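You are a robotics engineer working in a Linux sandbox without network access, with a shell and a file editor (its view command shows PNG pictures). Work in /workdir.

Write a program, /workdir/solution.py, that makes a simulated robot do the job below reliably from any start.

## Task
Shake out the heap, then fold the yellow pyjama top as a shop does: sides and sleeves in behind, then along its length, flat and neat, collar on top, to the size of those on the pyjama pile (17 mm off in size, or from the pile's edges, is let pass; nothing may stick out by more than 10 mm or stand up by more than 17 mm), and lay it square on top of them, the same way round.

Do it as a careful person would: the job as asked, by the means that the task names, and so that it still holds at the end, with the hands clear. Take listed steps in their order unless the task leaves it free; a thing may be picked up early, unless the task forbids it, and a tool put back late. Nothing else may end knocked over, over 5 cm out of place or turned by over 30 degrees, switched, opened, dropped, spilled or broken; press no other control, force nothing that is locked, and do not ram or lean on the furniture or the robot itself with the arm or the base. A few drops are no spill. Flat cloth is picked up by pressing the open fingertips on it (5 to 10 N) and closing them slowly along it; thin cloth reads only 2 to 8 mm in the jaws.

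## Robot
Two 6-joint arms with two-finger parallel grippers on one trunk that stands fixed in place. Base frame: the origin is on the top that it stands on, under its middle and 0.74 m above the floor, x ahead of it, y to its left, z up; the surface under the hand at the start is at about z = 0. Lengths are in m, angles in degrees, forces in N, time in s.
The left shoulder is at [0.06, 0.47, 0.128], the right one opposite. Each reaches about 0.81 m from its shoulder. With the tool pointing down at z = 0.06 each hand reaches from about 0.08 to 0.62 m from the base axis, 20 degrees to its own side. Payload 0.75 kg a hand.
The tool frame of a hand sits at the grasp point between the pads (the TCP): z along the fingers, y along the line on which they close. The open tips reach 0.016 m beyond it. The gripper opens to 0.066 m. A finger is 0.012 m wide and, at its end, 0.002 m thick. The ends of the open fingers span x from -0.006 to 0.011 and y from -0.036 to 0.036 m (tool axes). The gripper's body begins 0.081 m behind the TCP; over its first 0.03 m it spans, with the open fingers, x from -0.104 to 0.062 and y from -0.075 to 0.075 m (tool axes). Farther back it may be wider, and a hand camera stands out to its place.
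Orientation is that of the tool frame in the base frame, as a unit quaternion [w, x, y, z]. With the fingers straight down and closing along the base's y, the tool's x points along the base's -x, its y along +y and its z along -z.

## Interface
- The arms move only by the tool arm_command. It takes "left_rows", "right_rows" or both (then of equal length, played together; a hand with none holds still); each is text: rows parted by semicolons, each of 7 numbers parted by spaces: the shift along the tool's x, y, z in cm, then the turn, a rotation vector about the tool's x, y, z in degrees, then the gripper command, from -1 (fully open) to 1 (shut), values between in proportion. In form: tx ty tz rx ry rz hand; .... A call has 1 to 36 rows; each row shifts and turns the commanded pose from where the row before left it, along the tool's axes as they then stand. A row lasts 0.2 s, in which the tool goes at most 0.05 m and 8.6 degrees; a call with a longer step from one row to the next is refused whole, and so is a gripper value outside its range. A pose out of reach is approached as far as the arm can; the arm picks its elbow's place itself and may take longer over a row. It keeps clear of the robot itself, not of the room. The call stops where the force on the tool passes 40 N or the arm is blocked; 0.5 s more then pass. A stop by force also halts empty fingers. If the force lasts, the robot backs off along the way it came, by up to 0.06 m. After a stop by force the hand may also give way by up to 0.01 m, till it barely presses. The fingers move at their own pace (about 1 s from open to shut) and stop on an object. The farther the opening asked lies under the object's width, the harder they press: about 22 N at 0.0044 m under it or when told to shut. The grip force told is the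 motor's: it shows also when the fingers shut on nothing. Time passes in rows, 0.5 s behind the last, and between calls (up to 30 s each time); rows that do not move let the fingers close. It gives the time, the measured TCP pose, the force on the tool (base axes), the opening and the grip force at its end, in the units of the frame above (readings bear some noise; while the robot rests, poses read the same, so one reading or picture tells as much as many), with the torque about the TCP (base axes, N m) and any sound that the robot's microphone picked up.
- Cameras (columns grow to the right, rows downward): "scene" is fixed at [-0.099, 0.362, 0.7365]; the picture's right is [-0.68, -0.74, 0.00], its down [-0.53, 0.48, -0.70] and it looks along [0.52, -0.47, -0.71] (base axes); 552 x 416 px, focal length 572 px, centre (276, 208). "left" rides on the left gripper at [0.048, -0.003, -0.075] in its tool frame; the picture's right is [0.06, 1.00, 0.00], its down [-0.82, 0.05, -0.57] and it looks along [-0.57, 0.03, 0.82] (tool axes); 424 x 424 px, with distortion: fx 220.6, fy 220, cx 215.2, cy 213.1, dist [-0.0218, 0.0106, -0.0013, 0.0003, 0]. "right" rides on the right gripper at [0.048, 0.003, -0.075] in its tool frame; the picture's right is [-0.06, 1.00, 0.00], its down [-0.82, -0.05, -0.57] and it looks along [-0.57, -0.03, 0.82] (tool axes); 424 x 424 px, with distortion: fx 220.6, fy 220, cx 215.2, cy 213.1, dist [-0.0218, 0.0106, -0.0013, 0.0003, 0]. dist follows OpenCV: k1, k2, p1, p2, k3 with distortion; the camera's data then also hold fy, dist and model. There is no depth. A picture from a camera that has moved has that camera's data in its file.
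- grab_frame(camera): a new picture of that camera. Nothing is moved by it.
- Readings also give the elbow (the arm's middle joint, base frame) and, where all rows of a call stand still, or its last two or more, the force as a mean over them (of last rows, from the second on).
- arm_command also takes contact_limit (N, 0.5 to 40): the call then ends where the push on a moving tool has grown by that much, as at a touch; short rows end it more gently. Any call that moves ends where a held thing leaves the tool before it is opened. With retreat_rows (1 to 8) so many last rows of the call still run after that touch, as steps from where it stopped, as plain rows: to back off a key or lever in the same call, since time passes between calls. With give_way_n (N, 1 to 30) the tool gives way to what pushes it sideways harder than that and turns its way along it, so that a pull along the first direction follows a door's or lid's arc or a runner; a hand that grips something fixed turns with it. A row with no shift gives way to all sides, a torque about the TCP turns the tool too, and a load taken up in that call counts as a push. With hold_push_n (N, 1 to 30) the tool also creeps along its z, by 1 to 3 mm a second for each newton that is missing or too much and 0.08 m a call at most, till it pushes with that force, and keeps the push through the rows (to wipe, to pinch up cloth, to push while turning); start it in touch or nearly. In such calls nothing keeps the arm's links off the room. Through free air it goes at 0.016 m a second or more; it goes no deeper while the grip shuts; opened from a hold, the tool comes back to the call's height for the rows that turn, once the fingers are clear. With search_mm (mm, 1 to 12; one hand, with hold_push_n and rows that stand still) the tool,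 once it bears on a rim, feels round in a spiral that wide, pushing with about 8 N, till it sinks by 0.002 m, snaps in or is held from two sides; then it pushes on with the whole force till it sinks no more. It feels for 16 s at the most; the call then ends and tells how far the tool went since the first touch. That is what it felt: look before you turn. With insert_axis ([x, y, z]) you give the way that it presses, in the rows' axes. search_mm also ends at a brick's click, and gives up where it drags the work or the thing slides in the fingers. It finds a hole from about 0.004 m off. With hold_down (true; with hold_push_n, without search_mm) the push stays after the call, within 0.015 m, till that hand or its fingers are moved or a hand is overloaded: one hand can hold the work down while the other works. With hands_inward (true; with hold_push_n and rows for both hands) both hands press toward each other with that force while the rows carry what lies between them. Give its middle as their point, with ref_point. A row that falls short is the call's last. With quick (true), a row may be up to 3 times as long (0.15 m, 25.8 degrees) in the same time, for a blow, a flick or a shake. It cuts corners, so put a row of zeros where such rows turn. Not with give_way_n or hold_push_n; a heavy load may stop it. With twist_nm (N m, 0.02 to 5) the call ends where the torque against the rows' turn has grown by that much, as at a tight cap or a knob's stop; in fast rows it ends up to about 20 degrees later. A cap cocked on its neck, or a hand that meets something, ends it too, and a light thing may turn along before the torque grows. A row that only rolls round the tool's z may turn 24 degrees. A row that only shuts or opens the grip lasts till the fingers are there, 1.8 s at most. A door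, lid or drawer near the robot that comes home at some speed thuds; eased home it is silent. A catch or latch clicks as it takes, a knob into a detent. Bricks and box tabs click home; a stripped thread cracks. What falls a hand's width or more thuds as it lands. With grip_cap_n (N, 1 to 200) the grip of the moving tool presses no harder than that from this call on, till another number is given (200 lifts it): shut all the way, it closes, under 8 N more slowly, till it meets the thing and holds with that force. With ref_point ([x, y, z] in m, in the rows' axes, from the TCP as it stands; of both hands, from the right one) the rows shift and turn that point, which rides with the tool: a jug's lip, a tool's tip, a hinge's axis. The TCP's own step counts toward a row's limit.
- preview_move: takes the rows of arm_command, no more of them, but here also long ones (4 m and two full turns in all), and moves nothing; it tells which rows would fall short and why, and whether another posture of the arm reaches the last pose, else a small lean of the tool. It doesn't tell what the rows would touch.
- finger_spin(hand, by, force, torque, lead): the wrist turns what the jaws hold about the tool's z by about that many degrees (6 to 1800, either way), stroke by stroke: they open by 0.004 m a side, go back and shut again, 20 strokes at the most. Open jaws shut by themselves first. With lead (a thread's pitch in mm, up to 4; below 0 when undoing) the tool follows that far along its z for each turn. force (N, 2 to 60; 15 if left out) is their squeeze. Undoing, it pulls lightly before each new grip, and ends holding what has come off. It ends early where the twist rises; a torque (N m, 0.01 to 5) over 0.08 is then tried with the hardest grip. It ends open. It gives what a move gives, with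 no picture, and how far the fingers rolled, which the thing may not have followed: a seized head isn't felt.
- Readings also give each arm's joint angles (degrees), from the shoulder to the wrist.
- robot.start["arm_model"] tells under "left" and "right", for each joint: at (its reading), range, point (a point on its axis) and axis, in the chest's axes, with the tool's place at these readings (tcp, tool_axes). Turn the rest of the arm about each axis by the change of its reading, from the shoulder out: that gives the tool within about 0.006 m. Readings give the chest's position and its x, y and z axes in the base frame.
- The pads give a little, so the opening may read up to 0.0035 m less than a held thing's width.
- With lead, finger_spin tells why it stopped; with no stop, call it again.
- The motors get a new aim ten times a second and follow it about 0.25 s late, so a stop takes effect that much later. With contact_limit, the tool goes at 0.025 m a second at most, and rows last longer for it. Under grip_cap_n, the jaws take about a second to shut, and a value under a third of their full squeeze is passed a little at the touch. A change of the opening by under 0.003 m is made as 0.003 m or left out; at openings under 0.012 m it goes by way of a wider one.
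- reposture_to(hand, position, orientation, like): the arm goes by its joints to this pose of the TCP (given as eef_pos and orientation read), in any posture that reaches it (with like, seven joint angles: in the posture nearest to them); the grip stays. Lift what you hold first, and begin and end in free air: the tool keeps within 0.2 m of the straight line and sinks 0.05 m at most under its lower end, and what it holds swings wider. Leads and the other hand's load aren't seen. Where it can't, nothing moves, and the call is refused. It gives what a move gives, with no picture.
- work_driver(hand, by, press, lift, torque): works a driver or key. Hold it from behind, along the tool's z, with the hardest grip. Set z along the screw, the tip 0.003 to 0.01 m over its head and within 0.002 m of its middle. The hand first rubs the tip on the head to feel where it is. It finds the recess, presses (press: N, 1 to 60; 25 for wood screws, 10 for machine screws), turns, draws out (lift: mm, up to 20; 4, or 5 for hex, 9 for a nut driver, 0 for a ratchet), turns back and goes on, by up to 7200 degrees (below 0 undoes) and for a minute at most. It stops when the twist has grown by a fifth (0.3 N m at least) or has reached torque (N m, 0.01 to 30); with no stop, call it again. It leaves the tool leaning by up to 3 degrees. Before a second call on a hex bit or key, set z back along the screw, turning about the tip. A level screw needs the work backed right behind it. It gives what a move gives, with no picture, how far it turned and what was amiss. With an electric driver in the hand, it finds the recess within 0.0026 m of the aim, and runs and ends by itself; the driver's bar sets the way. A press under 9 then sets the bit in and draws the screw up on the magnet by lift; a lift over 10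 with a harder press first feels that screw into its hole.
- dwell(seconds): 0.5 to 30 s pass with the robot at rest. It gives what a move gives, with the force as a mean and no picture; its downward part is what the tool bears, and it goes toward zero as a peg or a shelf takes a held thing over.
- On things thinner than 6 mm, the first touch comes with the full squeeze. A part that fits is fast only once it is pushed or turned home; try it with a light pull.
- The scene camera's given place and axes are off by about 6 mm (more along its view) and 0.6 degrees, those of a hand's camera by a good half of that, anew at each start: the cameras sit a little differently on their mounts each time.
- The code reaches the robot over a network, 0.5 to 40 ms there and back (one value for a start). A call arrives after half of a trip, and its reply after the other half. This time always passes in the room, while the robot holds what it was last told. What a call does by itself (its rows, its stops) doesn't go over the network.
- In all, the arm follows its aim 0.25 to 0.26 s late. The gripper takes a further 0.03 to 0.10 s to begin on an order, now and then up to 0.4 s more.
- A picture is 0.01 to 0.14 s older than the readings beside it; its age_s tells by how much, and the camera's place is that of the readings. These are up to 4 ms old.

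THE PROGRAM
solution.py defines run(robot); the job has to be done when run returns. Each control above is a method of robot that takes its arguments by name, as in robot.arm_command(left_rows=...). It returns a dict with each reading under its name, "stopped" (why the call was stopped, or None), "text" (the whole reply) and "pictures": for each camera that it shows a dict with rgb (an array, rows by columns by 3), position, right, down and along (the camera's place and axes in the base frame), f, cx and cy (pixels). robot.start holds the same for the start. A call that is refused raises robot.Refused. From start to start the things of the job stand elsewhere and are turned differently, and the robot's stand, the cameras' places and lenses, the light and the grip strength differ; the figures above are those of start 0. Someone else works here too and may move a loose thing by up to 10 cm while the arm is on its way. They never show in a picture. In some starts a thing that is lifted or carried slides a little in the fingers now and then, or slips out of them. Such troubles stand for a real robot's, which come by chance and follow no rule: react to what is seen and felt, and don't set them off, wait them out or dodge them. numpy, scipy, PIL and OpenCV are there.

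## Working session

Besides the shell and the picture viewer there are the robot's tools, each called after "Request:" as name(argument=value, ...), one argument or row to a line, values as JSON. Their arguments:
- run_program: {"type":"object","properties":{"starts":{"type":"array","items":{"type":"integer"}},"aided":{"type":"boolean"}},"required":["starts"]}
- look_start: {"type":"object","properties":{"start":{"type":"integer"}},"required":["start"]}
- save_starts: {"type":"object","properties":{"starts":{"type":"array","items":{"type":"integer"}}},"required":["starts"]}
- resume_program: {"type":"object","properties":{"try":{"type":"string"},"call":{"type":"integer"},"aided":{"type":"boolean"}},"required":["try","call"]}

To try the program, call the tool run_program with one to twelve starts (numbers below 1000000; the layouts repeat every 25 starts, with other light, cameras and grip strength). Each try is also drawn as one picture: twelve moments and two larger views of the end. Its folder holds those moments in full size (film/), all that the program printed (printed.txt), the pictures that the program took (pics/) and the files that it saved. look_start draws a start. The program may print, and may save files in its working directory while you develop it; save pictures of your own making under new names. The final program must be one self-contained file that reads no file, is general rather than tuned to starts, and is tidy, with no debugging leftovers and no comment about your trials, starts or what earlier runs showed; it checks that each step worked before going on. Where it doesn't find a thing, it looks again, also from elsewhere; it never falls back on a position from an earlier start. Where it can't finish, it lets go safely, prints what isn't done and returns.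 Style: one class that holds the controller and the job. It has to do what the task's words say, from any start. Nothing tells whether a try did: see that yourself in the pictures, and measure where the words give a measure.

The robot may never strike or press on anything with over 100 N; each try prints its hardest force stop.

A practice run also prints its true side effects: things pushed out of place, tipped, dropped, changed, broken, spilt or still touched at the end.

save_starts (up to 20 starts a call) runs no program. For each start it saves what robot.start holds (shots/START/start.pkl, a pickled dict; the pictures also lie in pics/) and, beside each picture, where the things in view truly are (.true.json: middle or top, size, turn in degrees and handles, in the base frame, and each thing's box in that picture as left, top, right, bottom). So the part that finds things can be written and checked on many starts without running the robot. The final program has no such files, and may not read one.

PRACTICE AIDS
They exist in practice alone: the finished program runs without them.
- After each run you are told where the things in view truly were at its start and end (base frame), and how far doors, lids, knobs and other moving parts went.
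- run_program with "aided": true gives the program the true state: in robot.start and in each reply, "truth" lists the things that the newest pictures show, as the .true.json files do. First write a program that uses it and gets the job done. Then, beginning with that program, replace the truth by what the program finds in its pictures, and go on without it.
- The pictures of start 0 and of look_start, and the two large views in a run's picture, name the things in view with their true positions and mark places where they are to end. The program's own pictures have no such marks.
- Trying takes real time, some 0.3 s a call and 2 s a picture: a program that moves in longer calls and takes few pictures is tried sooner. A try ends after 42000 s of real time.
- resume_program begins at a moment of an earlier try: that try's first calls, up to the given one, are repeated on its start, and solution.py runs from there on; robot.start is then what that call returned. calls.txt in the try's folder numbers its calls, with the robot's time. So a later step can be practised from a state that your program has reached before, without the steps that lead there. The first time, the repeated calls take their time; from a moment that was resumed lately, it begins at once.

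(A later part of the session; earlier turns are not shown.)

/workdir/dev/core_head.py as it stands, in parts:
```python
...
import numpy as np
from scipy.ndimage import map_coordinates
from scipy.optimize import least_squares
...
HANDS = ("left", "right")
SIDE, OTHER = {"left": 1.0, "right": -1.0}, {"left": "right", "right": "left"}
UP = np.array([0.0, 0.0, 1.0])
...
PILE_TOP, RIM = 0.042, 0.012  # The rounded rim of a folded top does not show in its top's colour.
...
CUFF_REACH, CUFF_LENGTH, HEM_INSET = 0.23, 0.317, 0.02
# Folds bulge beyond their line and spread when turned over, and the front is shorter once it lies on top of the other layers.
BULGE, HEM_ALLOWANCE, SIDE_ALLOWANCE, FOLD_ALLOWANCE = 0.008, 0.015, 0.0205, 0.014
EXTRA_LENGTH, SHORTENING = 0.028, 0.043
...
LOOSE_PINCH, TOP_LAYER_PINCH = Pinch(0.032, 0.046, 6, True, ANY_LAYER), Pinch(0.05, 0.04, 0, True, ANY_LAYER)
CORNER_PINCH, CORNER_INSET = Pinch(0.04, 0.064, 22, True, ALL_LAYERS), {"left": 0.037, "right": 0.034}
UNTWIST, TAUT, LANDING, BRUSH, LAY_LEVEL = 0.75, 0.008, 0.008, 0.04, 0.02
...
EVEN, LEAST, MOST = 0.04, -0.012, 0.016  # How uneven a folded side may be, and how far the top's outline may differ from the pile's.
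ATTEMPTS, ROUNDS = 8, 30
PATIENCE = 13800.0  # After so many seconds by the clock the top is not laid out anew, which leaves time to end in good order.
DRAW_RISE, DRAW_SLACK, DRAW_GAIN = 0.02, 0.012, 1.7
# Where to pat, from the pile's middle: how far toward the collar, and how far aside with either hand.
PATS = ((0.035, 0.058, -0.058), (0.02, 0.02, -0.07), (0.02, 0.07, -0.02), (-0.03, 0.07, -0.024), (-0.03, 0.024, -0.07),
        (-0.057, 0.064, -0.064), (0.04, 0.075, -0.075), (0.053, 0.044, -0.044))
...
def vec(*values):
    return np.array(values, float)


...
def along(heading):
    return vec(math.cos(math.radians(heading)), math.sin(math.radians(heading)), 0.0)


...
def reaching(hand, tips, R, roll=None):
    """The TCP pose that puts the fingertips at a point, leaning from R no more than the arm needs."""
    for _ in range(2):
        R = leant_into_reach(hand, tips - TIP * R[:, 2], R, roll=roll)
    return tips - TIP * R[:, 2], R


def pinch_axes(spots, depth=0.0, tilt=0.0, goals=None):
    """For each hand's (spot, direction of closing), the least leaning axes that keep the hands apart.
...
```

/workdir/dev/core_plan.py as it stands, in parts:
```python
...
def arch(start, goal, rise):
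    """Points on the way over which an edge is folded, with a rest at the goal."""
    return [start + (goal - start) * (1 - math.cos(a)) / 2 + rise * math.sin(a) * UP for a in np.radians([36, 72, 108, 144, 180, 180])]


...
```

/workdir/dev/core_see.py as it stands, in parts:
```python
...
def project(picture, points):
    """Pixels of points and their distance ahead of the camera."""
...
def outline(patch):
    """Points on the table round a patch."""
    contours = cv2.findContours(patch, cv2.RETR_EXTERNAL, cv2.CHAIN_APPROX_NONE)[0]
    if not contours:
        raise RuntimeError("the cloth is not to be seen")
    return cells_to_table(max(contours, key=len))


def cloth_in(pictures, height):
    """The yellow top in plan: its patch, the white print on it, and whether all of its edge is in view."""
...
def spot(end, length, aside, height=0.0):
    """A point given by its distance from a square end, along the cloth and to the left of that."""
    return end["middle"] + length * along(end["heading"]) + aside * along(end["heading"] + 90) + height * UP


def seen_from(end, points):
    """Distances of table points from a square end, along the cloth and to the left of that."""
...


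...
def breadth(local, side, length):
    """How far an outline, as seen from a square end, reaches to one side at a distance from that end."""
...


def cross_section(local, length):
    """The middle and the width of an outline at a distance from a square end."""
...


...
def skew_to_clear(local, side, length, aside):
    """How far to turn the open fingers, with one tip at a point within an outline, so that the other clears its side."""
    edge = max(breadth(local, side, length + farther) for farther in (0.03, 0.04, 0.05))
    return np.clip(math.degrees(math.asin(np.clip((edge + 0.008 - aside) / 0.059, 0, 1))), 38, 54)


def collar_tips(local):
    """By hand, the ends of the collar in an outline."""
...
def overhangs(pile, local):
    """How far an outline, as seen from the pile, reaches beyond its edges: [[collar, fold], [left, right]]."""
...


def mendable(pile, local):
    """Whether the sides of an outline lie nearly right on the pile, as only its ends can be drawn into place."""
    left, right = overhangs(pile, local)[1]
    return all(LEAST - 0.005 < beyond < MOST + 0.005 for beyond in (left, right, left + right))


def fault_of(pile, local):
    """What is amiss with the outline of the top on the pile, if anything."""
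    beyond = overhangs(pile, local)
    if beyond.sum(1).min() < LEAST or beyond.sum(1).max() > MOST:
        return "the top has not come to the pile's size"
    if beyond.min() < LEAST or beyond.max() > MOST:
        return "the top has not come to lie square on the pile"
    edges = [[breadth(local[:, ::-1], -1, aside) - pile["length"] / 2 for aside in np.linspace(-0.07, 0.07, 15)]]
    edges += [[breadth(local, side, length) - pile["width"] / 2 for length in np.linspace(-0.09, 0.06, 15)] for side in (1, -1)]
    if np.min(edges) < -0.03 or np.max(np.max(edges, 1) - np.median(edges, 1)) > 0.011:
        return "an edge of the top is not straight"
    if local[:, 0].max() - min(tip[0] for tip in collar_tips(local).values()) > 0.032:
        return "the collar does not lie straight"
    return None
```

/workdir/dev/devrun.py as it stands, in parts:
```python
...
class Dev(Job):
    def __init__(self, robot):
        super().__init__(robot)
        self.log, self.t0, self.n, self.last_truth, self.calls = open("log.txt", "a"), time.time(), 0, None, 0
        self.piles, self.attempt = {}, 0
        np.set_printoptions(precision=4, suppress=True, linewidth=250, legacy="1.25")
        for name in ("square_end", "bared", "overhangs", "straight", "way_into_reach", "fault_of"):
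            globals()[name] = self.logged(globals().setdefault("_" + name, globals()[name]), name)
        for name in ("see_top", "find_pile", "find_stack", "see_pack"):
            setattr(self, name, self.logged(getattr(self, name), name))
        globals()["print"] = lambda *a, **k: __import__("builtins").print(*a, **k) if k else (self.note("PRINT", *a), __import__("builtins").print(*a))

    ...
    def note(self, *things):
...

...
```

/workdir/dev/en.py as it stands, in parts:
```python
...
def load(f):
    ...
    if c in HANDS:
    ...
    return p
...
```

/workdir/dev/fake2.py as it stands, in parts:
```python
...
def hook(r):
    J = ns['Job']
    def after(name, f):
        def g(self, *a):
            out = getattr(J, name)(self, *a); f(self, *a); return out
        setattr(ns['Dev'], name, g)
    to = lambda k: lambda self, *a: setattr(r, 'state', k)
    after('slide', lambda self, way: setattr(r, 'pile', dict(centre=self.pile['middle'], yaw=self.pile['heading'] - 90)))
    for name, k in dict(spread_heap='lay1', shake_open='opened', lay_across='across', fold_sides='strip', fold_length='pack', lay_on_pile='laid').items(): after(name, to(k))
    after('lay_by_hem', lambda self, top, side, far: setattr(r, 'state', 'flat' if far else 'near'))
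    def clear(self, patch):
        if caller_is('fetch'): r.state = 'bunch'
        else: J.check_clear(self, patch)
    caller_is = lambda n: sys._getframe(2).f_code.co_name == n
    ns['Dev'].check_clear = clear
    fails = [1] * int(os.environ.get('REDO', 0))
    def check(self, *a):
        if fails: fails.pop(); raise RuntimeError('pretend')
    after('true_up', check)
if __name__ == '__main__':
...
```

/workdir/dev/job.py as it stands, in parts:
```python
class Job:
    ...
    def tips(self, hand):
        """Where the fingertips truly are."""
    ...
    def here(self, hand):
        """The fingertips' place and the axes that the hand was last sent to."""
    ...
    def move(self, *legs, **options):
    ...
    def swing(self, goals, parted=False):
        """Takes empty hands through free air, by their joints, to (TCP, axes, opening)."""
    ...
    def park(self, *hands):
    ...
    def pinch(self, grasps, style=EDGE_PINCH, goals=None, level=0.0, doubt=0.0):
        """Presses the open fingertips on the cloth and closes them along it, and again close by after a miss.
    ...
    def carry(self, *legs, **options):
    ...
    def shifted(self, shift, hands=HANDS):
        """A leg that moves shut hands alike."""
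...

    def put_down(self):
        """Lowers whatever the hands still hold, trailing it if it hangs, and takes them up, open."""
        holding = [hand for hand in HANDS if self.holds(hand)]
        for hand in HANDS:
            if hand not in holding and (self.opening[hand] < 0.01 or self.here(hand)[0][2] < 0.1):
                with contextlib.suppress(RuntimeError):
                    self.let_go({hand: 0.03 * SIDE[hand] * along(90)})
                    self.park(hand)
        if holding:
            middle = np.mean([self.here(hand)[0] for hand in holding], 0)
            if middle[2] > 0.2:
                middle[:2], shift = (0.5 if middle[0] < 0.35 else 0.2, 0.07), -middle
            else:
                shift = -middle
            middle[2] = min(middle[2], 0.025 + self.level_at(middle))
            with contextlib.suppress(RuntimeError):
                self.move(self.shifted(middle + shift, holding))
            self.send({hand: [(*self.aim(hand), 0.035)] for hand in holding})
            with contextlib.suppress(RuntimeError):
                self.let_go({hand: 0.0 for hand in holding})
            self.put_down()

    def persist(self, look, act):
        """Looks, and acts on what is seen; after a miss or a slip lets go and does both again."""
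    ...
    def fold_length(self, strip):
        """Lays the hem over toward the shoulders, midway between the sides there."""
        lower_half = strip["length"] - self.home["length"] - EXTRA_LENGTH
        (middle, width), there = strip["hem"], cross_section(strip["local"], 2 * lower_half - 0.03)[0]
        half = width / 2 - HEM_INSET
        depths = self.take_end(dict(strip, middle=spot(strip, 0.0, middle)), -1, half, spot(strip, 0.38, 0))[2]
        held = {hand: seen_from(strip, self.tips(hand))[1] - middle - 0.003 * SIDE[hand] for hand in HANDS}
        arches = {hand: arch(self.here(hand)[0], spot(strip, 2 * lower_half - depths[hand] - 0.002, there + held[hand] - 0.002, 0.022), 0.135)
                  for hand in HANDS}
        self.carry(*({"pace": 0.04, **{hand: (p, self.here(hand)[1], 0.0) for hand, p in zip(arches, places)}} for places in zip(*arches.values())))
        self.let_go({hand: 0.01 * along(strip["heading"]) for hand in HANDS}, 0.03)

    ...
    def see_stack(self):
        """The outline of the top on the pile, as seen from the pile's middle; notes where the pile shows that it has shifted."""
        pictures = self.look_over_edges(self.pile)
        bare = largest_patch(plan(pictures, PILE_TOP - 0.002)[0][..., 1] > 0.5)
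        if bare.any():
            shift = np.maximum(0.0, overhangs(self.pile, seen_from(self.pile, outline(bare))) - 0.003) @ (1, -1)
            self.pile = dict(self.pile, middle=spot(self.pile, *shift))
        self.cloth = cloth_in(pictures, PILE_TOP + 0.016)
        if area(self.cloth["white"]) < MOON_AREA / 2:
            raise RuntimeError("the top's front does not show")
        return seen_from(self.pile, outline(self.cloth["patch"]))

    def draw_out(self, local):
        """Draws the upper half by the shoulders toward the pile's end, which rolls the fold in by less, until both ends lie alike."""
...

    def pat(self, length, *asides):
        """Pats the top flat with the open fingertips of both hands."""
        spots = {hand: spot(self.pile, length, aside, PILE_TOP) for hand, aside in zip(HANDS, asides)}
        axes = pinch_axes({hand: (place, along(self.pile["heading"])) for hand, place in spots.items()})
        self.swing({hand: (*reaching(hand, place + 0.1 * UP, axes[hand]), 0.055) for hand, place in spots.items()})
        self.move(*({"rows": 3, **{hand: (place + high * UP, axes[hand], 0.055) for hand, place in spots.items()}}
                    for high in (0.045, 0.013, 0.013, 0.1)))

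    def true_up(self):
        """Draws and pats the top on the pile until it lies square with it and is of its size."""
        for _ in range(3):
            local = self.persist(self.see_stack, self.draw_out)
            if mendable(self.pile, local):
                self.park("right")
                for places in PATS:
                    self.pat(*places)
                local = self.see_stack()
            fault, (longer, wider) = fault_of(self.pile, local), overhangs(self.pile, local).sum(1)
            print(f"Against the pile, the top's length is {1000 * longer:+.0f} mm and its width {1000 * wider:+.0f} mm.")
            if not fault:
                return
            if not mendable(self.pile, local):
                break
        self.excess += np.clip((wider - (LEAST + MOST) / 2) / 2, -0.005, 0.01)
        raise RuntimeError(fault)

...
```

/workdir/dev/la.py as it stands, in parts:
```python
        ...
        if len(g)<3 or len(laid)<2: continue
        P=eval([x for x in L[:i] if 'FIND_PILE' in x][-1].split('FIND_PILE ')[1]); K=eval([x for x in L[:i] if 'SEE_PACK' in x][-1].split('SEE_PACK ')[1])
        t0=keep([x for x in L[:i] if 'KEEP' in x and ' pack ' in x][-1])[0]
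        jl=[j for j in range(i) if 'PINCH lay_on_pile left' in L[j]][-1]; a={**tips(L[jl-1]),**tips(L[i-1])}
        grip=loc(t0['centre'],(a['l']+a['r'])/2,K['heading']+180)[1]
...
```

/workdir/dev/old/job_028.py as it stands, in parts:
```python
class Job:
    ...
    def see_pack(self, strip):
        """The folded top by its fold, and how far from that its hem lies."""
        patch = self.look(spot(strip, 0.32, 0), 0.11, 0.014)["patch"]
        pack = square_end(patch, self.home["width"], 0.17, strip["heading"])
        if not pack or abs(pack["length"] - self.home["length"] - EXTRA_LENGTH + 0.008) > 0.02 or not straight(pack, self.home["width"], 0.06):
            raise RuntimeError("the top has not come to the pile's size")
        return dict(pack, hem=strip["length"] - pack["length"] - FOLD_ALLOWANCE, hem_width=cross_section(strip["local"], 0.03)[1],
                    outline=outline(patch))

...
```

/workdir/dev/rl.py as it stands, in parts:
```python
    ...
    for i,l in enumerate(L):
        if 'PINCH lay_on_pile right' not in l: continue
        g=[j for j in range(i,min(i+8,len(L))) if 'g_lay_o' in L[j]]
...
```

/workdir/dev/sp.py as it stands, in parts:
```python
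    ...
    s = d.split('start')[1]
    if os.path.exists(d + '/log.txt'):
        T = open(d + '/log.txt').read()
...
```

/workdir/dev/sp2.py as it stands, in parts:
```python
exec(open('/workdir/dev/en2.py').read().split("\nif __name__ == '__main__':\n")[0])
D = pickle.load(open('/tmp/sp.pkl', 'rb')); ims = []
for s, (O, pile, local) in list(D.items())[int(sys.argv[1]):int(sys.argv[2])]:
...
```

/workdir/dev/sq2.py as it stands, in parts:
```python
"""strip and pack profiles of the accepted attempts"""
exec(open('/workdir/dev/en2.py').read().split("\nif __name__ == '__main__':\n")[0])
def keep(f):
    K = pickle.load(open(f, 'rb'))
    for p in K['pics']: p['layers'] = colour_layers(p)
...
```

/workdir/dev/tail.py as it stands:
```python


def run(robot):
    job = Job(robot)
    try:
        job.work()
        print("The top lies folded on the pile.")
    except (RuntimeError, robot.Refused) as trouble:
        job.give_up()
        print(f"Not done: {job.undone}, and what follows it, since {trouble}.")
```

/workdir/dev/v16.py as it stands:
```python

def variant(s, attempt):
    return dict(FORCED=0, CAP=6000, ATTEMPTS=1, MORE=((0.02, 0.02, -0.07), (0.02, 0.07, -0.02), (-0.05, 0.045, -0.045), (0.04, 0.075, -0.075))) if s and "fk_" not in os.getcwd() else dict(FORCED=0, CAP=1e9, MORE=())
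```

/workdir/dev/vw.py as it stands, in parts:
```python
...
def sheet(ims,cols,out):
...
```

View /workdir/pics/v.png

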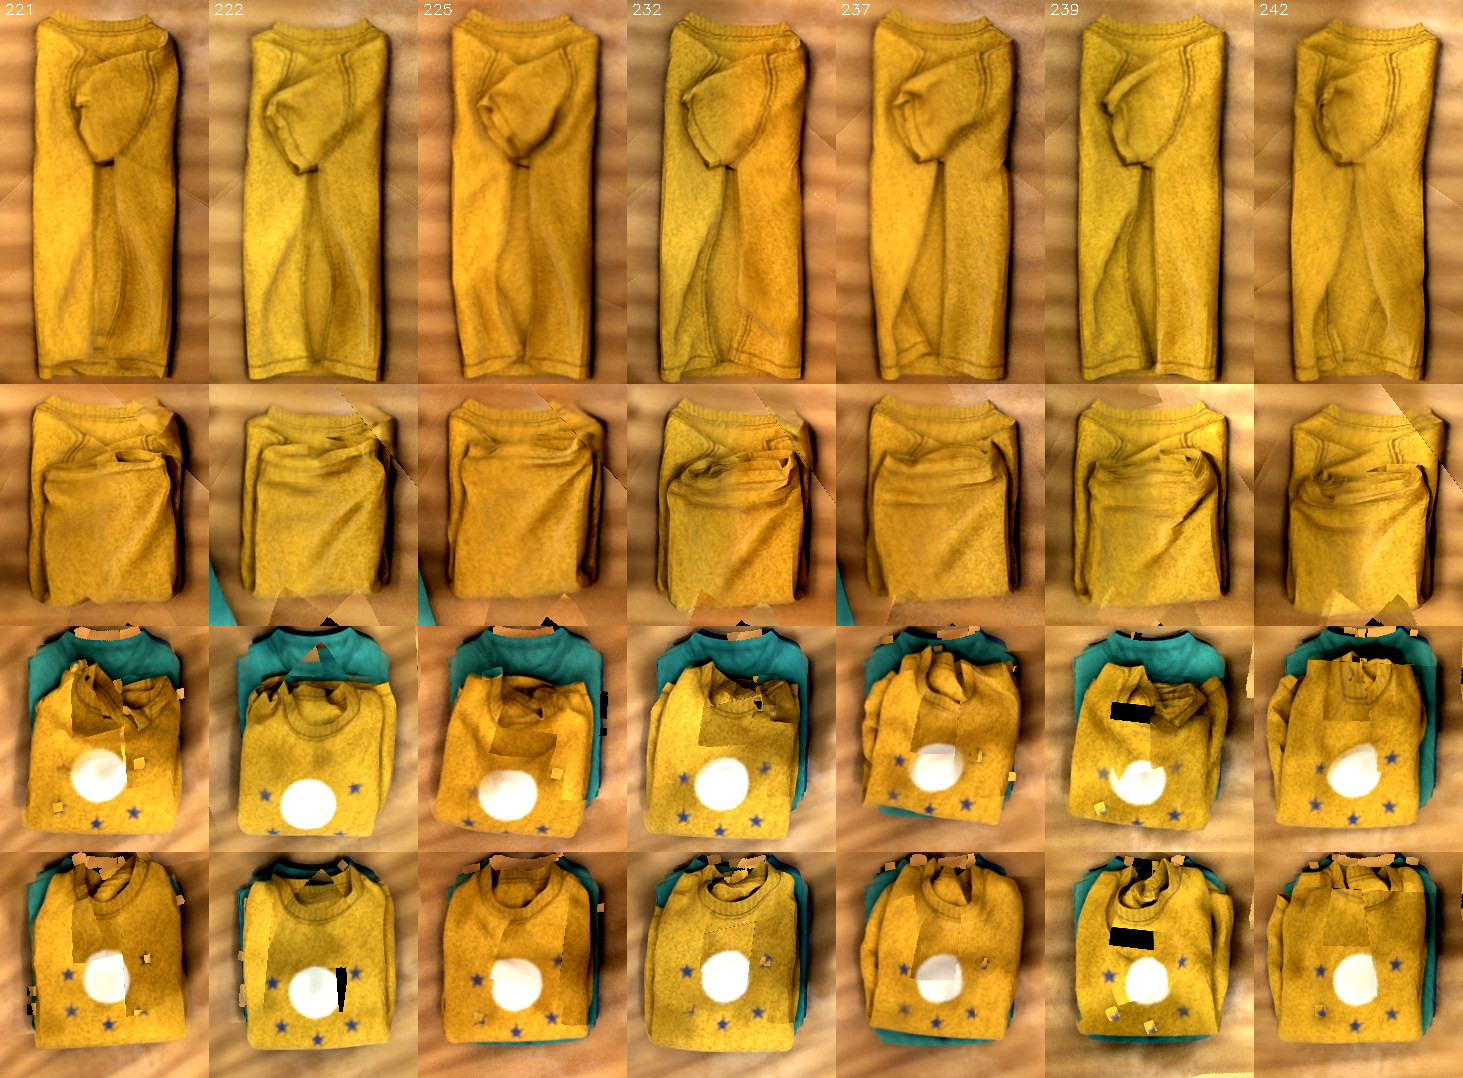

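```bash
cd /workdir; cat > dev/sk.py <<'E'
exec(open('/workdir/dev/sq2.py').read().split("\nif __name__ == '__main__':\n  ims")[0])
array = np.array
for d in sorted(glob.glob('/workdir/runs/03[1-4]_start*')):
    s = d.split('start')[1]; T = open(d + '/log.txt').read().replace(']\n [', '] [').split('\n')
    for i, l in enumerate(T):
        if 'PINCH lay_on_pile left' not in l or any('PINCH lay_on_pile' in x for x in T[i - 8:i]): continue
        pack = eval([x for x in T[:i] if 'SEE_PACK' in x][-1].split('SEE_PACK ')[1]); k = int([x for x in T[:i] if 'KEEP' in x and ' pack ' in x][-1].split('KEEP ')[1].split()[0])
        local = seen_from(pack, outline(cloth_in(keep(f'{d}/k{k:03d}_pack.pkl')['pics'], .014)['patch'])); length = pack['hem'] - .028
        middle, width = cross_section(local, length + .01); o = []
        for h in HANDS:
            inner = min(pack["hem_width"] / 2 - 0.024, width / 2 - (.037 if h == 'left' and int(s) > 200 else .03)) - SIDE[h] * middle
            edge = max(breadth(local, -SIDE[h], length + f) for f in (.03, .04, .05)); sk = skew_to_clear(local, -SIDE[h], length, inner)
            o.append('%s in %2d edge %3d skew %2d clear %2d g %s' % (h[0], 1000 * inner, 1000 * edge, sk, 1000 * (inner + .059 * math.sin(math.radians(sk)) - edge), '/'.join('%.1f' % (1000 * float(x.split()[-1])) for x in T[i:i + 16] if 'PINCH lay_on_pile ' + h in x)))
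        rest = '\n'.join(T[i:]).split('ATTEMPT')[0]
        print(s, 'hem %3d w %3d' % (1000 * pack['hem_width'], 1000 * width), *o, 'GOOD' * ('GOOD' in rest), [x.split('width ')[1][:3] for x in rest.split('\n') if 'Against' in x][:1], sep=' | ')
E
python3 dev/sk.py; grep -n -A14 "def draw_out" dev/old/job_028.py dev/old/job_027.py 2>/dev/null | cut -c1-190 | head -40; ls dev/old | paste -sd' '
```

```text
134 | hem 131 w 162 | l in 39 edge  81 skew 54 clear  6 g 7.3 | r in 43 edge  83 skew 54 clear  7 g 6.1 |  | ['+1 ']
138 | hem 158 w 182 | l in 61 edge  98 skew 48 clear  8 g 7.4 | r in 48 edge  79 skew 41 clear  7 g 8.1 |  | ['+16']
142 | hem 159 w 184 | l in 58 edge  95 skew 50 clear  7 g 6.3 | r in 52 edge  90 skew 50 clear  7 g 7.7 |  | []
146 | hem 156 w 180 | l in 55 edge  96 skew 54 clear  6 g 6.7 | r in 52 edge  85 skew 43 clear  8 g 8.1 | GOOD | ['+6 ']
147 | hem 158 w 172 | l in 57 edge  94 skew 49 clear  8 g 6.3 | r in 52 edge  80 skew 38 clear  7 g 6.7 |  | ['-3 ']
152 | hem 172 w 184 | l in 63 edge  98 skew 46 clear  7 g 7.0 | r in 60 edge  86 skew 38 clear 10 g 7.0 | GOOD | ['+9 ']
152 | hem 174 w 178 | l in 60 edge  96 skew 48 clear  8 g 4.1 | r in 57 edge  85 skew 38 clear  8 g 7.6 |  | []
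155 | hem 155 w 174 | l in 54 edge  85 skew 42 clear  7 g 6.4 | r in 52 edge  83 skew 40 clear  7 g 7.5 | GOOD | ['+1 ']
155 | hem 165 w 176 | l in 57 edge  89 skew 42 clear  7 g 6.6 | r in 59 edge  87 skew 38 clear  8 g 5.7 |  | ['-4 ']
158 | hem 156 w 184 | l in 56 edge  92 skew 47 clear  7 g 7.3 | r in 51 edge  86 skew 46 clear  7 g 6.7 | GOOD | ['-0 ']
158 | hem 166 w 176 | l in 59 edge  92 skew 43 clear  8 g 6.7 | r in 56 edge  82 skew 38 clear 10 g 7.6 | GOOD | ['+3 ']
161 | hem 153 w 174 | l in 52 edge  86 skew 45 clear  8 g 7.8 | r in 52 edge  87 skew 45 clear  7 g 7.1 | GOOD | ['+15']
165 | hem 166 w 186 | l in 67 edge 100 skew 43 clear  7 g 7.0 | r in 50 edge  82 skew 41 clear  7 g 6.5 | GOOD | ['+11']
171 | hem 164 w 170 | l in 57 edge  87 skew 39 clear  8 g 6.6 | r in 53 edge  82 skew 38 clear  7 g 7.8 | GOOD | ['+6 ']
173 | hem 156 w 180 | l in 54 edge  95 skew 54 clear  6 g 6.8 | r in 53 edge  86 skew 43 clear  8 g 7.9 | GOOD | ['+8 ']
175 | hem 152 w 176 | l in 54 edge  96 skew 54 clear  5 g 6.7 | r in 49 edge  79 skew 40 clear  8 g 6.2 |  | ['-2 ']
175 | hem 166 w 176 | l in 57 edge  87 skew 39 clear  8 g 6.2 | r in 58 edge  84 skew 38 clear  9 g 7.1 | GOOD | ['+10']
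176 | hem 160 w 180 | l in 58 edge  92 skew 45 clear  8 g 7.0 | r in 53 edge  90 skew 48 clear  8 g 7.3 |  | ['+10']
176 | hem 152 w 172 | l in 54 edge  90 skew 47 clear  7 g 7.8 | r in 49 edge  79 skew 40 clear  7 g 7.6 |  | ['+7 ']
178 | hem 130 w 172 | l in 39 edge  86 skew 54 clear  0 g 7.4 | r in 42 edge  87 skew 54 clear  3 g 8.6 | GOOD | ['+2 ']
181 | hem 163 w 183 | l in 60 edge  92 skew 43 clear  7 g 6.5 | r in 54 edge  92 skew 50 clear  7 g 6.2 | GOOD | ['+4 ']
182 | hem 153 w 175 | l in 56 edge 103 skew 54 clear  1 g 6.1 | r in 48 edge  82 skew 45 clear  8 g 6.8 |  | ['+26']
182 | hem 142 w 162 | l in 49 edge  83 skew 44 clear  7 g 4.7/5.4 | r in 44 edge  77 skew 44 clear  8 g 7.6 |  | ['+41']
185 | hem 161 w 184 | l in 58 edge  92 skew 45 clear  8 g 6.7 | r in 54 edge  91 skew 48 clear  7 g 6.7 | GOOD | ['-1 ']
187 | hem 148 w 180 | l in 52 edge  93 skew 54 clear  7 g 8.3 | r in 47 edge  82 skew 47 clear  8 g 7.0 | GOOD | ['+12']
189 | hem 163 w 180 | l in 58 edge  91 skew 43 clear  7 g 6.7 | r in 56 edge  87 skew 41 clear  7 g 6.5 | GOOD | ['+7 ']
191 | hem 158 w 176 | l in 56 edge  92 skew 48 clear  7 g 7.2 | r in 53 edge  83 skew 39 clear  8 g 7.2 | GOOD | ['+2 ']
194 | hem 174 w 188 | l in 66 edge  97 skew 40 clear  7 g 6.1 | r in 59 edge  91 skew 42 clear  7 g 6.8 |  | []
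194 | hem 160 w 180 | l in 56 edge  95 skew 52 clear  8 g 6.8 | r in 55 edge  88 skew 44 clear  8 g 6.5 | GOOD | ['-1 ']
195 | hem 170 w 184 | l in 62 edge  96 skew 46 clear  7 g 6.6 | r in 59 edge  88 skew 38 clear  8 g 7.8 | GOOD | ['+10']
199 | hem 170 w 190 | l in 67 edge 100 skew 43 clear  7 g 4.6/1.2/1.7 | r in 54 edge  87 skew 43 clear  7 g 8.1 |  | []
199 | hem 169 w 178 | l in 60 edge  88 skew 38 clear  8 g 7.5 | r in 57 edge  87 skew 39 clear  7 g 7.1 | GOOD | ['+8 ']
202 | hem 161 w 180 | l in 54 edge  92 skew 50 clear  7 g 7.8 | r in 55 edge  87 skew 43 clear  7 g 6.3 | GOOD | ['-3 ']
204 | hem 166 w 185 | l in 57 edge  95 skew 50 clear  8 g 6.0 | r in 57 edge  88 skew 41 clear  7 g 7.0 | GOOD | ['+4 ']
205 | hem 150 w 174 | l in 52 edge  92 skew 54 clear  7 g 7.7 | r in 48 edge  82 skew 44 clear  8 g 7.1 |  | ['+10']
208 | hem 152 w 182 | l in 52 edge  93 skew 54 clear  7 g 7.7 | r in 51 edge  87 skew 47 clear  8 g 7.7 | GOOD | ['+9 ']
209 | hem 154 w 176 | l in 53 edge  94 skew 54 clear  6 g 7.3 | r in 50 edge  86 skew 48 clear  8 g 7.3 |  | ['+11']
211 | hem 136 w 176 | l in 49 edge  96 skew 54 clear  0 g 8.3 | r in 38 edge  80 skew 54 clear  6 g 7.1 | GOOD | ['+2 ']
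213 | hem 170 w 184 | l in 57 edge  97 skew 54 clear  7 g 6.9 | r in 58 edge  85 skew 38 clear  9 g 6.9 | GOOD | ['-1 ']
215 | hem 169 w 173 | l in 54 edge  93 skew 52 clear  7 g 6.5 | r in 52 edge  85 skew 43 clear  7 g 7.1 | GOOD | ['+5 ']
218 | hem 168 w 180 | l in 54 edge  93 skew 52 clear  7 g 8.2 | r in 58 edge  86 skew 38 clear  8 g 8.2 | GOOD | ['+6 ']
221 | hem 160 w 180 | l in 54 edge  94 skew 54 clear  7 g 6.5 | r in 55 edge  87 skew 43 clear  7 g 6.8 | GOOD | ['-0 ']
222 | hem 162 w 174 | l in 53 edge  89 skew 47 clear  8 g 6.7 | r in 53 edge  83 skew 39 clear  7 g 7.0 | GOOD | ['+1 ']
225 | hem 156 w 182 | l in 56 edge  92 skew 48 clear  7 g 8.4 | r in 51 edge  90 skew 52 clear  7 g 8.1 | GOOD | ['-5 ']
226 | hem 148 w 182 | l in 51 edge  95 skew 54 clear  3 g 7.4 | r in 48 edge  88 skew 54 clear  7 g 8.2 |  | ['-5 ']
228 | hem 164 w 182 | l in 54 edge  94 skew 54 clear  7 g 5.1/7.2 | r in 57 edge  88 skew 40 clear  8 g 8.7 | GOOD | ['+1 ']
231 | hem 174 w 180 | l in 56 edge  93 skew 48 clear  7 g 6.8 | r in 56 edge  83 skew 38 clear  9 g 6.5 |  | ['-3 ']
232 | hem 169 w 176 | l in 54 edge  94 skew 54 clear  7 g 8.1 | r in 55 edge  84 skew 38 clear  7 g 5.6 | GOOD | ['+1 ']
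234 | hem 156 w 172 | l in 51 edge  87 skew 47 clear  8 g 7.0 | r in 51 edge  81 skew 39 clear  8 g 7.5 | GOOD | ['-5 ']
235 | hem 174 w 178 | l in 53 edge  94 skew 54 clear  7 g 6.9 | r in 57 edge  84 skew 38 clear  8 g 5.5 |  | ['+13']
237 | hem 150 w 174 | l in 51 edge  89 skew 50 clear  8 g 8.2 | r in 49 edge  86 skew 48 clear  7 g 6.6 | GOOD | ['+10']
239 | hem 165 w 180 | l in 54 edge  93 skew 52 clear  8 g 5.6 | r in 57 edge  87 skew 40 clear  8 g 6.8 | GOOD | ['+3 ']
242 | hem 156 w 174 | l in 52 edge  93 skew 54 clear  7 g 7.2 | r in 51 edge  80 skew 39 clear  8 g 8.0 | GOOD | ['+5 ']
244 | hem 174 w 180 | l in 56 edge  96 skew 53 clear  7 g 6.8 | r in 56 edge  83 skew 38 clear  8 g 7.9 | GOOD | ['+14']
249 | hem 165 w 176 | l in 52 edge  92 skew 54 clear  7 g 8.3 | r in 56 edge  83 skew 38 clear  9 g 6.8 | GOOD | ['+3 ']
dev/old/job_028.py:660:    def draw_out(self, local):
dev/old/job_028.py-661-        """Draws the upper half by the shoulders toward the pile's end, which rolls the fold in by less, until both ends lie alike."""
dev/old/job_028.py-662-        pile, ahead = self.pile, along(self.pile["heading"])
dev/old/job_028.py-663-        (middle, tips), (collar, fold) = collar_tips(local), overhangs(pile, local)[0]
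dev/old/job_028.py-664-        way = spot(pile, (fold - collar) / 1.6, -middle) - pile["middle"]
dev/old/job_028.py-665-        if np.linalg.norm(way) < 0.007:
dev/old/job_028.py-666-            return
dev/old/job_028.py-667-        if not TOP_LAYER_PINCH.sweep:
dev/old/job_028.py-668-            way -= TOP_LAYER_PINCH.opening / 2 * ahead
dev/old/job_028.py-669-        self.park("right")
dev/old/job_028.py-670-        self.pinch({hand: (spot(pile, *tips[hand]), -ahead) for hand in HANDS}, TOP_LAYER_PINCH, level=PILE_TOP + 0.006)
dev/old/job_028.py-671-        arches = {hand: arch(self.tips(hand), vec(*(self.tips(hand) + way)[:2], PILE_TOP + 0.016), DRAW_RISE) for hand in HANDS}
dev/old/job_028.py-672-        self.carry(*({hand: (p, self.here(hand)[1], 0.0) for hand, p in zip(arches, places)} for places in zip(*arches.values())))
dev/old/job_028.py-673-        self.let_go({hand: 0.022 * ahead for hand in HANDS}, 0.03, 0.012)
dev/old/job_028.py-674-
core_arm.py core_arm_v3.py core_cam.py core_cam_031.py core_cam_032.py core_cam_035.py core_head.py core_head_028.py core_head_029.py core_head_030.py core_head_031.py core_head_032.py core_head_033.py core_head_034.py core_head_035.py core_head_c7.py core_head_c8.py core_plan.py core_plan_030.py core_plan_031.py core_plan_032.py core_plan_033.py core_plan_034.py core_plan_035.py core_plan_c7.py core_plan_c8.py core_see.py core_see_028.py core_see_029.py core_see_030.py core_see_031.py core_see_032.py core_see_033.py core_see_034.py core_see_035.py core_see_c8.py devrun.py job_028.py job_029.py job_030.py job_031.py job_032.py job_033.py job_034.py job_035.py job_c7.py job_c8.py job_cloth.py job_cloth_v5.py job_pile.py solution_035.py
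```

```bash
cd /workdir; cat > dev/sp3.py <<'E'
exec(open('/workdir/dev/en2.py').read().split("\nif __name__ == '__main__':\n")[0])
from scipy.ndimage import gaussian_filter
def creases(picture, pile, local, side):
    lengths, depths = np.arange(-0.1, 0.07, 0.001), np.arange(-0.008, 0.04, 0.001)
    edge = gaussian_filter(vec(*(breadth(local, side, length) for length in lengths)), 4)
    points = spot(pile, lengths[:, None, None], side * (edge[:, None] - depths)[..., None], PILE_TOP + 0.016)
    pixels = project(picture, points)[0]
    rgb = cv2.remap(picture["rgb"], pixels, None, cv2.INTER_LINEAR)
    shade = gaussian_filter(np.log(rgb[..., 0] + 8.0), (4, 0.8)).astype('f4')
    valley = cv2.morphologyEx(shade, cv2.MORPH_BLACKHAT, np.ones((1, 9), np.uint8))
    star = cv2.dilate((cv2.remap(picture["layers"][..., 0], pixels, None, cv2.INTER_LINEAR) < 128).astype('u1') * (depths > 0.008), np.ones((21, 9), 'u1'))
    return rgb, valley * (1 - star), depths
if __name__ == '__main__':
  D = pickle.load(open('/tmp/sp.pkl', 'rb')); ims = []
  for s, (O, pile, local) in list(D.items())[int(sys.argv[1]):int(sys.argv[2])]:
    row = []
    for side, p in ((1, O[1]), (-1, O[3])):
        rgb, v, depths = creases(p, pile, local, side)
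        a = np.clip((rgb / np.median(rgb[..., 0]) - .25) * 260, 0, 255).astype('u1'); b = cv2.applyColorMap(np.clip(v / .25 * 255, 0, 255).astype('u1'), cv2.COLORMAP_INFERNO)[..., ::-1].copy()
        b[::6, 8] = b[::6, 18] = (0, 255, 0); row += [a[::-1], b[::-1]]
    im = cv2.resize(np.hstack(row + [np.zeros((len(a), 4, 3), 'u1')]), None, fx=1.7, fy=1.2); cv2.putText(im, s, (4, 14), 0, 0.5, (255, 255, 255), 1); ims.append(im)
  vw.sheet(ims, 4, '/workdir/pics/v.png')
E
python3 dev/sp3.py 16 40
```

```text
(no output)
```

View /workdir/pics/v.png

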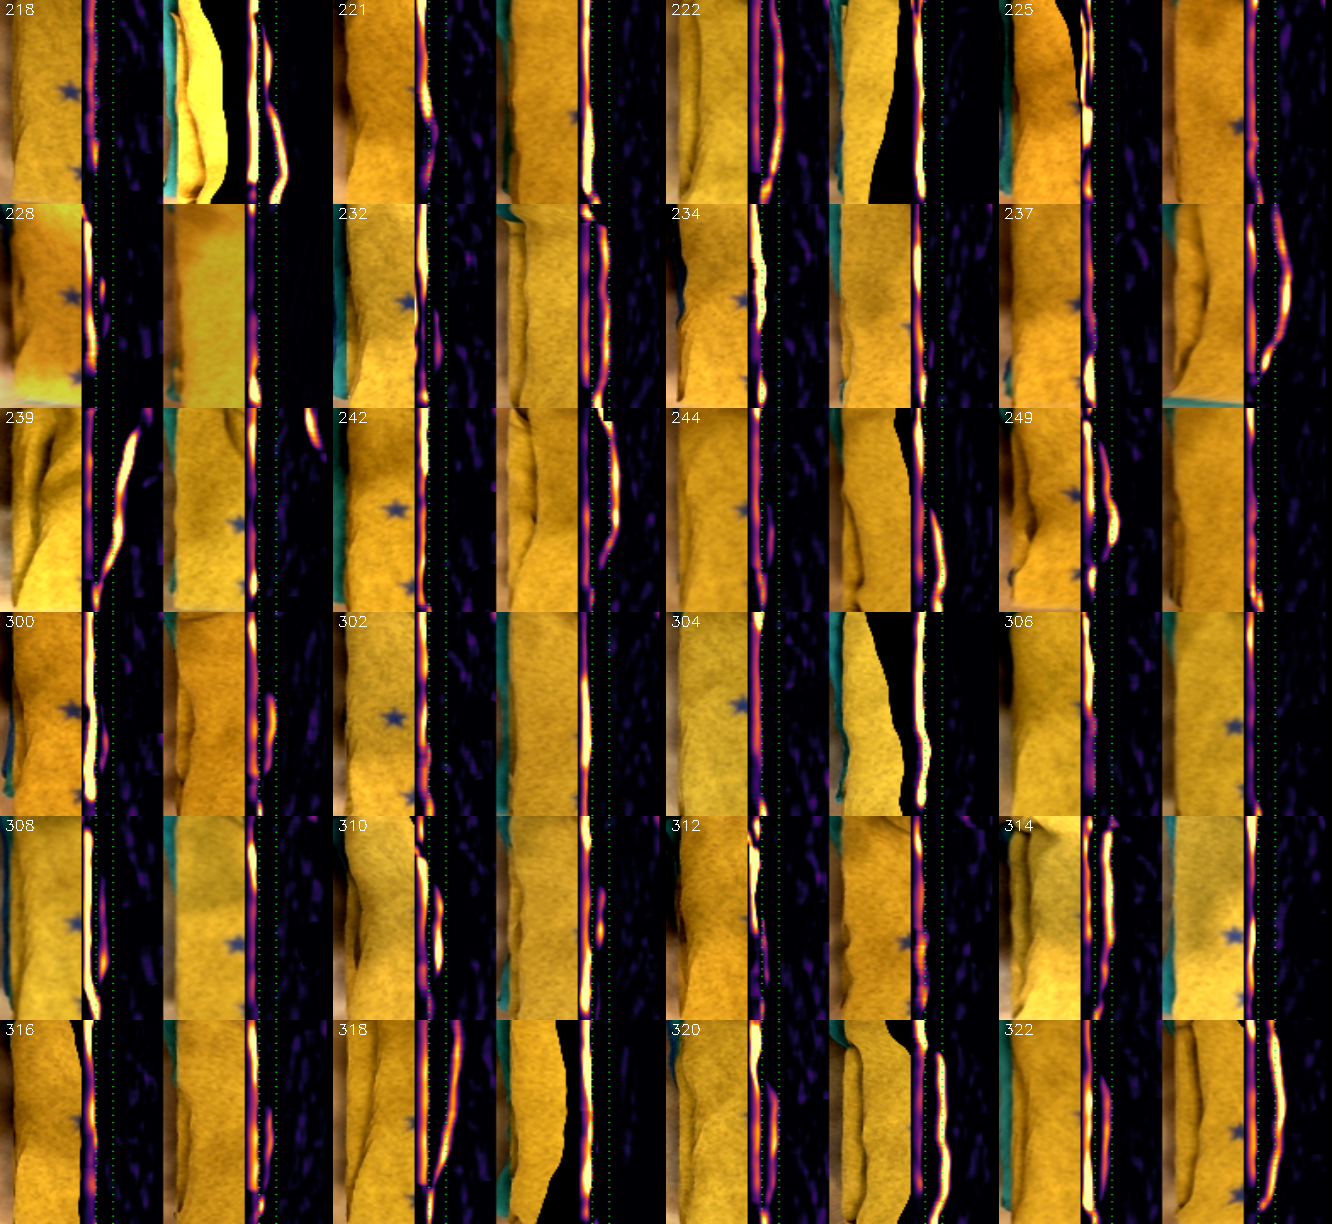

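```bash
cd /workdir/dev; python3 - <<'E'
def sub(f,a,b):
    s=open(f).read(); assert s.count(a)==1,(f,a,s.count(a)); open(f,'w').write(s.replace(a,b))
sub('core_head.py','from scipy.ndimage import map_coordinates','from scipy.ndimage import gaussian_filter, map_coordinates')
sub('core_see.py','''def mendable(pile, local):''','''def showing(picture, pile, local, side):
    """How far the lower half shows beside the upper one, by the dark crease between them in a picture from above that side."""
    lengths, depths = np.arange(-0.1, 0.05, 0.001), np.arange(-4, 30) / 1000
    edge = gaussian_filter([breadth(local, side, length) for length in lengths], 4)
    pixels = project(picture, spot(pile, lengths[:, None, None], side * (edge[:, None] - depths)[..., None], PILE_TOP + 0.016))[0]
    red, yellow = (cv2.remap(picture[name], pixels, None, cv2.INTER_LINEAR)[..., 0] for name in ("rgb", "layers"))
    plain = cv2.erode(((yellow > 128) | (depths < 0.008)).astype(np.uint8), np.ones((21, 9), np.uint8)) * (depths > 0.003)
    crease = plain * cv2.morphologyEx(gaussian_filter(np.log(red + 8.0), (4, 0.8)), cv2.MORPH_BLACKHAT, np.ones((1, 9), np.uint8))
    return np.percentile(depths[crease.argmax(1)] * (crease.max(1) > 0.1), 88)


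def mendable(pile, local):''')
E
./mk tail.py; cat > sp4.py <<'E'
exec(open('/workdir/dev/sq2.py').read().split("\nif __name__ == '__main__':\n  ims")[0]); exec(open('/workdir/solution.py').read())
D = pickle.load(open('/tmp/sp.pkl', 'rb'))
f = lambda O, pile, local: '%d/%d' % tuple(round(1000 * showing(O[k], pile, local, side)) for k, side in ((1, 1), (3, -1)))
print(*(s + ':' + f(*v) for s, v in D.items()))
for d in sorted(glob.glob('/workdir/runs/03[34]_start*')):
    Ks = (keep(k) for k in sorted(glob.glob(d + '/k*_laid.pkl'))[:6])
    print(d.split('start')[1], *(f(K['pics'], K['pile'], seen_from(K['pile'], outline(cloth_in(K['pics'], .058)['patch']))) for K in Ks))
E
python3 sp4.py; cp old/solution_035.py ../solution.py
```

```text
175:4/13 178:0/9 181:0/0 185:0/0 187:5/12 189:4/8 191:0/12 194:5/5 195:0/11 199:8/10 202:0/0 204:5/9 208:0/10 211:6/6 213:4/0 215:0/7 218:0/14 221:0/0 222:11/0 225:0/0 228:0/0 232:0/9 234:0/0 237:0/17 239:20/0 242:0/14 244:0/10 249:11/0 300:4/8 302:0/0 304:0/0 306:0/0 308:4/0 310:6/5 312:0/0 314:9/0 316:0/6 318:16/0 320:7/12 322:7/14
202 0/0 0/0
204 6/8 5/9
205 0/8 0/9 0/9 0/10 0/10 0/10
208 0/12 0/10
209 0/8 0/9 0/9 0/9 0/9 0/9
211 6/0 6/6 6/7 6/6
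213 5/0 4/0
215 9/5 0/7
217
218 7/9 0/14
221 7/0 0/0
222 15/7 11/0
225 0/0 5/0 0/0 0/0
226 18/0 0/5 0/6 0/7 0/11 0/11
228 11/0 10/0 8/0 9/0 7/0 6/0
231 11/0 4/0 0/0 0/0 0/0 0/0
232 7/11 7/9 6/9 0/9
234 0/0 4/0 4/0 0/0
235 9/24 0/0 0/0 0/0 0/0 0/0
237 0/17 0/18 0/18 0/17
239 25/0 22/0 21/0 20/0
242 0/23 0/15 0/15 0/14
244 8/9 7/9 6/9 0/10
249 11/0 13/0 12/0 11/0
```

```bash
cd /workdir/dev; cp devrun.py old/devrun_034.py; python3 - <<'E'
def sub(f,a,b):
    s=open(f).read(); assert s.count(a)==1,(f,a,s.count(a)); open(f,'w').write(s.replace(a,b))
def between(f,a,b,new):
    s=open(f).read(); i=s.index(a); j=s.index(b,i) if b else len(s); open(f,'w').write(s[:i]+new+s[j:])
sub('core_head.py','''# Folds bulge beyond their line and spread when turned over, and the front is shorter once it lies on top of the other layers.
BULGE, HEM_ALLOWANCE, SIDE_ALLOWANCE, FOLD_ALLOWANCE = 0.008, 0.015, 0.0205, 0.014''',
'''# Folds bulge beyond their line, most of all in the half that ends underneath, and the front is shorter once it lies on top.
BULGE, HEM_ALLOWANCE, SIDE_ALLOWANCE, FOLD_ALLOWANCE = 0.008, 0.021, 0.011, 0.014''')
sub('core_head.py','{"left": 0.037, "right": 0.034}','{"left": 0.039, "right": 0.036}')
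sub('core_head.py','ATTEMPTS, ROUNDS = 8, 30\n','STICKING_OUT = 0.01\nATTEMPTS, ROUNDS = 8, 30\n')
sub('core_head.py','DRAW_RISE, DRAW_SLACK, DRAW_GAIN = 0.02, 0.012, 1.7','DRAW_RISE, DRAW_SLACK, DRAW_GAIN, DRAW_ASIDE = 0.02, 0.012, 1.7, 0.018')
sub('core_see.py','0, 1))), 38, 54)','0, 1))), 38, 56)')
between('core_see.py','def mendable(','    if beyond.sum(1).min()','''def mendable(laid):
    """Whether the sides of the top lie nearly right on the pile, as its lower half cannot be drawn aside."""
    left, right = laid["beyond"][1]
    return all(LEAST - 0.005 < beyond < MOST + 0.005 for beyond in (left, right, left + right))


def fault_of(pile, laid):
    """What is amiss with the top on the pile, if anything."""
    local, beyond = laid["local"], laid["beyond"]
''')
sub('core_see.py','''        return "the collar does not lie straight"
''','''        return "the collar does not lie straight"
    if max(laid["showing"].values()) > STICKING_OUT:
        return "the lower half sticks out"
''')
sub('job.py','there + held[hand] - 0.002, 0.022)','there + held[hand] - 0.004, 0.022)')
sub('job.py','''"""The outline of the top on the pile, as seen from the pile's middle; notes where the pile shows that it has shifted."""''',
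 '''"""The top on the pile, as seen from the pile's middle; notes where the pile shows that it has shifted."""''')
sub('job.py','''        return seen_from(self.pile, outline(self.cloth["patch"]))

''','''        local = seen_from(self.pile, outline(self.cloth["patch"]))
        return {"local": local, "beyond": overhangs(self.pile, local),
                "showing": {hand: showing(picture, self.pile, local, SIDE[hand]) for hand, picture in zip(HANDS, pictures[1::2])}}

''')
between('job.py','    def draw_out(','        self.carry(*({hand: (p, self.here(hand)[1], 0.0) for hand, p in zip(arches, places)} for places','''    def draw_out(self, laid):
        """Draws the upper half by the shoulders toward the pile's end, which rolls the fold in by less, until both ends lie alike.

        Once they nearly do, it is also drawn aside, over the lower half where that sticks out.
        """
        pile, ahead = self.pile, along(self.pile["heading"])
        tips, (collar, fold) = collar_tips(laid["local"]), laid["beyond"][0]
        short = fold - collar + 0.002
        if -0.014 < short < 0.009:
            short = 0.009 * (fold + collar <= LEAST)
        out = {hand: SIDE[hand] * DRAW_ASIDE * (laid["showing"][hand] > STICKING_OUT and short < 0.02) for hand in HANDS}
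        if not mendable(laid) or not any((short, *out.values())):
            return
        forward = (DRAW_SLACK * np.heaviside(short, 0.35) + short / DRAW_GAIN) * ahead
        ways = {hand: forward + (out[hand] + 0.6 * out[OTHER[hand]]) * np.cross(UP, ahead) for hand in HANDS}
        self.park("right")
        self.pinch({hand: (spot(pile, length, np.clip(aside, -0.078, 0.078)), -ahead) for hand, (length, aside) in tips.items()},
                   TOP_LAYER_PINCH, level=PILE_TOP + 0.006)
        arches = {hand: arch(self.tips(hand), vec(*(self.tips(hand) + ways[hand])[:2], PILE_TOP + 0.016), DRAW_RISE) for hand in HANDS}
''')
between('job.py','            local = self.persist(self.see_stack','            print(f"Against','''            laid = self.persist(self.see_stack, self.draw_out)
            if mendable(laid):
                self.park("right")
                for places in PATS:
                    self.pat(*places)
                laid = self.see_stack()
            fault, (longer, wider) = fault_of(self.pile, laid), laid["beyond"].sum(1)
''')
sub('job.py','if not mendable(self.pile, local):','if not mendable(laid):')
sub('devrun.py','"bared", "overhangs",','"bared", "overhangs", "showing",')
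between('devrun.py','    def pat(self','    def put_down','''    def stroke(self, length, drift):
        spots = {hand: spot(self.pile, length, 0.058 * SIDE[hand], PILE_TOP) for hand in HANDS}; left = along(self.pile["heading"] + 90)
        axes = pinch_axes({hand: (place, along(self.pile["heading"])) for hand, place in spots.items()})
        self.swing({hand: (*reaching(hand, place + 0.1 * UP, axes[hand]), 0.055) for hand, place in spots.items()})
        for part in (((0.045, 0), (0.013, 0)), ((0.013, 1), (0.013, 1)), ((0.1, 1),)):
            self.move(*({"rows": 3, **{hand: (place + high * UP + k * drift[hand] * left, axes[hand], 0.055) for hand, place in spots.items()}} for high, k in part))

    def true_up(self):
        try:
            super().true_up()
        finally:
            if AIDED and MORE:
                laid = self.see_stack()
                hand = max(HANDS, key=lambda h: laid["showing"][h] - 0.1 * laid["beyond"][1][HANDS.index(h)])
                self.note("STROKE", hand, BOTH); self.park("right")
                self.stroke(-0.02, {h: 0.018 * SIDE[hand] * (BOTH or h == hand) for h in HANDS})
                laid = self.see_stack()
                hand = max(HANDS, key=lambda h: laid["showing"][h] - 0.1 * laid["beyond"][1][HANDS.index(h)])
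                self.note("ASIDE", hand, RISE); globals()["DRAW_RISE"] = RISE
                self.draw_out(dict(laid, showing={h: 2.0 * (h == hand) for h in HANDS}))
                self.park("right")
                for places in PATS[::2]: self.pat(*places)
                self.note("AFTER", fault_of(self.pile, self.see_stack()))

''')
open('v17.py','w').write('''

def variant(s, attempt):
    return dict(FORCED=0, CAP=6500, ATTEMPTS=1, MORE=True, STICKING_OUT=1.0, BOTH=s % 4 == 1, RISE=0.04 if s % 8 > 4 else 0.02) if s else dict(FORCED=0, CAP=1e9, MORE=False)
''')
E
./mk devrun.py v17.py; time ./fk; grep -h "STROKE\|ASIDE\|AFTER" /tmp/fk_start3/log.txt; rm -rf /tmp/fk_start*
```

```text
26:
real	2m1.791s
user	3m37.265s
sys	0m16.892s
```

```bash
cd /workdir; sed -i "s/^    after('true_up', check)/    if fails: after('true_up', check)/" dev/fake2.py; cd dev; time ./fk; grep -h "STROKE\|ASIDE\|AFTER" /tmp/fk_start3/log.txt; grep -A9 ASIDE /tmp/fk_start3/log.txt | tail -3 | cut -c1-200;  grep -B2 -A2 "g_draw" /tmp/fk_start3/log.txt | cut -c1-200; rm -rf /tmp/fk_start*
```

```text
26:
[477.3 10 #457] STROKE left False
[506.3 10 #475] ASIDE left 0.02
[565.9 11 #513] AFTER None
[518.5 10 #482] PINCH draw_out left 0.004
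[519.6 10 #483]    3  r [ 0.295 -0.228  0.053] e[-0.  0.  0.] F[0.6, 0.7, 0.5] g0.0399993 
[522.7 11 #484]    13 {'hold_push_n': 7.0, 'insert_axis': [-0.5, -0.0, 0.866]} r [ 0.275 -0.232  0.045] e[-0.  0. -8.] F[0.6, 0.7, 0.5] g0.004 
[522.7 11 #484] PINCH draw_out right 0.004
[524.4 11 #485]    6  l [ 0.254 -0.101  0.058] e[-0. -0. -0.] F[-0.3, 0.0, 0.2] g0.004 r [ 0.277 -0.22   0.058] e[-0.  0.  0.] F[0.6, 0.7, 0.5] g0.004 
[524.4 11 #488] KEEP 24 g_draw_ {'neck': [0, 0, 1], 'top_z': 0, 'own_corners': 0} PILES {}
[526.2 11 #489]    6  l [ 0.275 -0.097  0.178] e[-0. -0. -0.] F[-0.3, 0.0, 0.2] g0.0300003 r [ 0.299 -0.216  0.178] e[-0.  0.  0.] F[0.6, 0.7, 0.5] g0.0300003 
[529.3 11 #490]    13  r [ 0.328 -0.319  0.328] e[-0.  0.  0.] F[0.6, 0.7, 0.5] g0.066 
real	2m24.918s
user	4m17.374s
sys	0m20.268s
```

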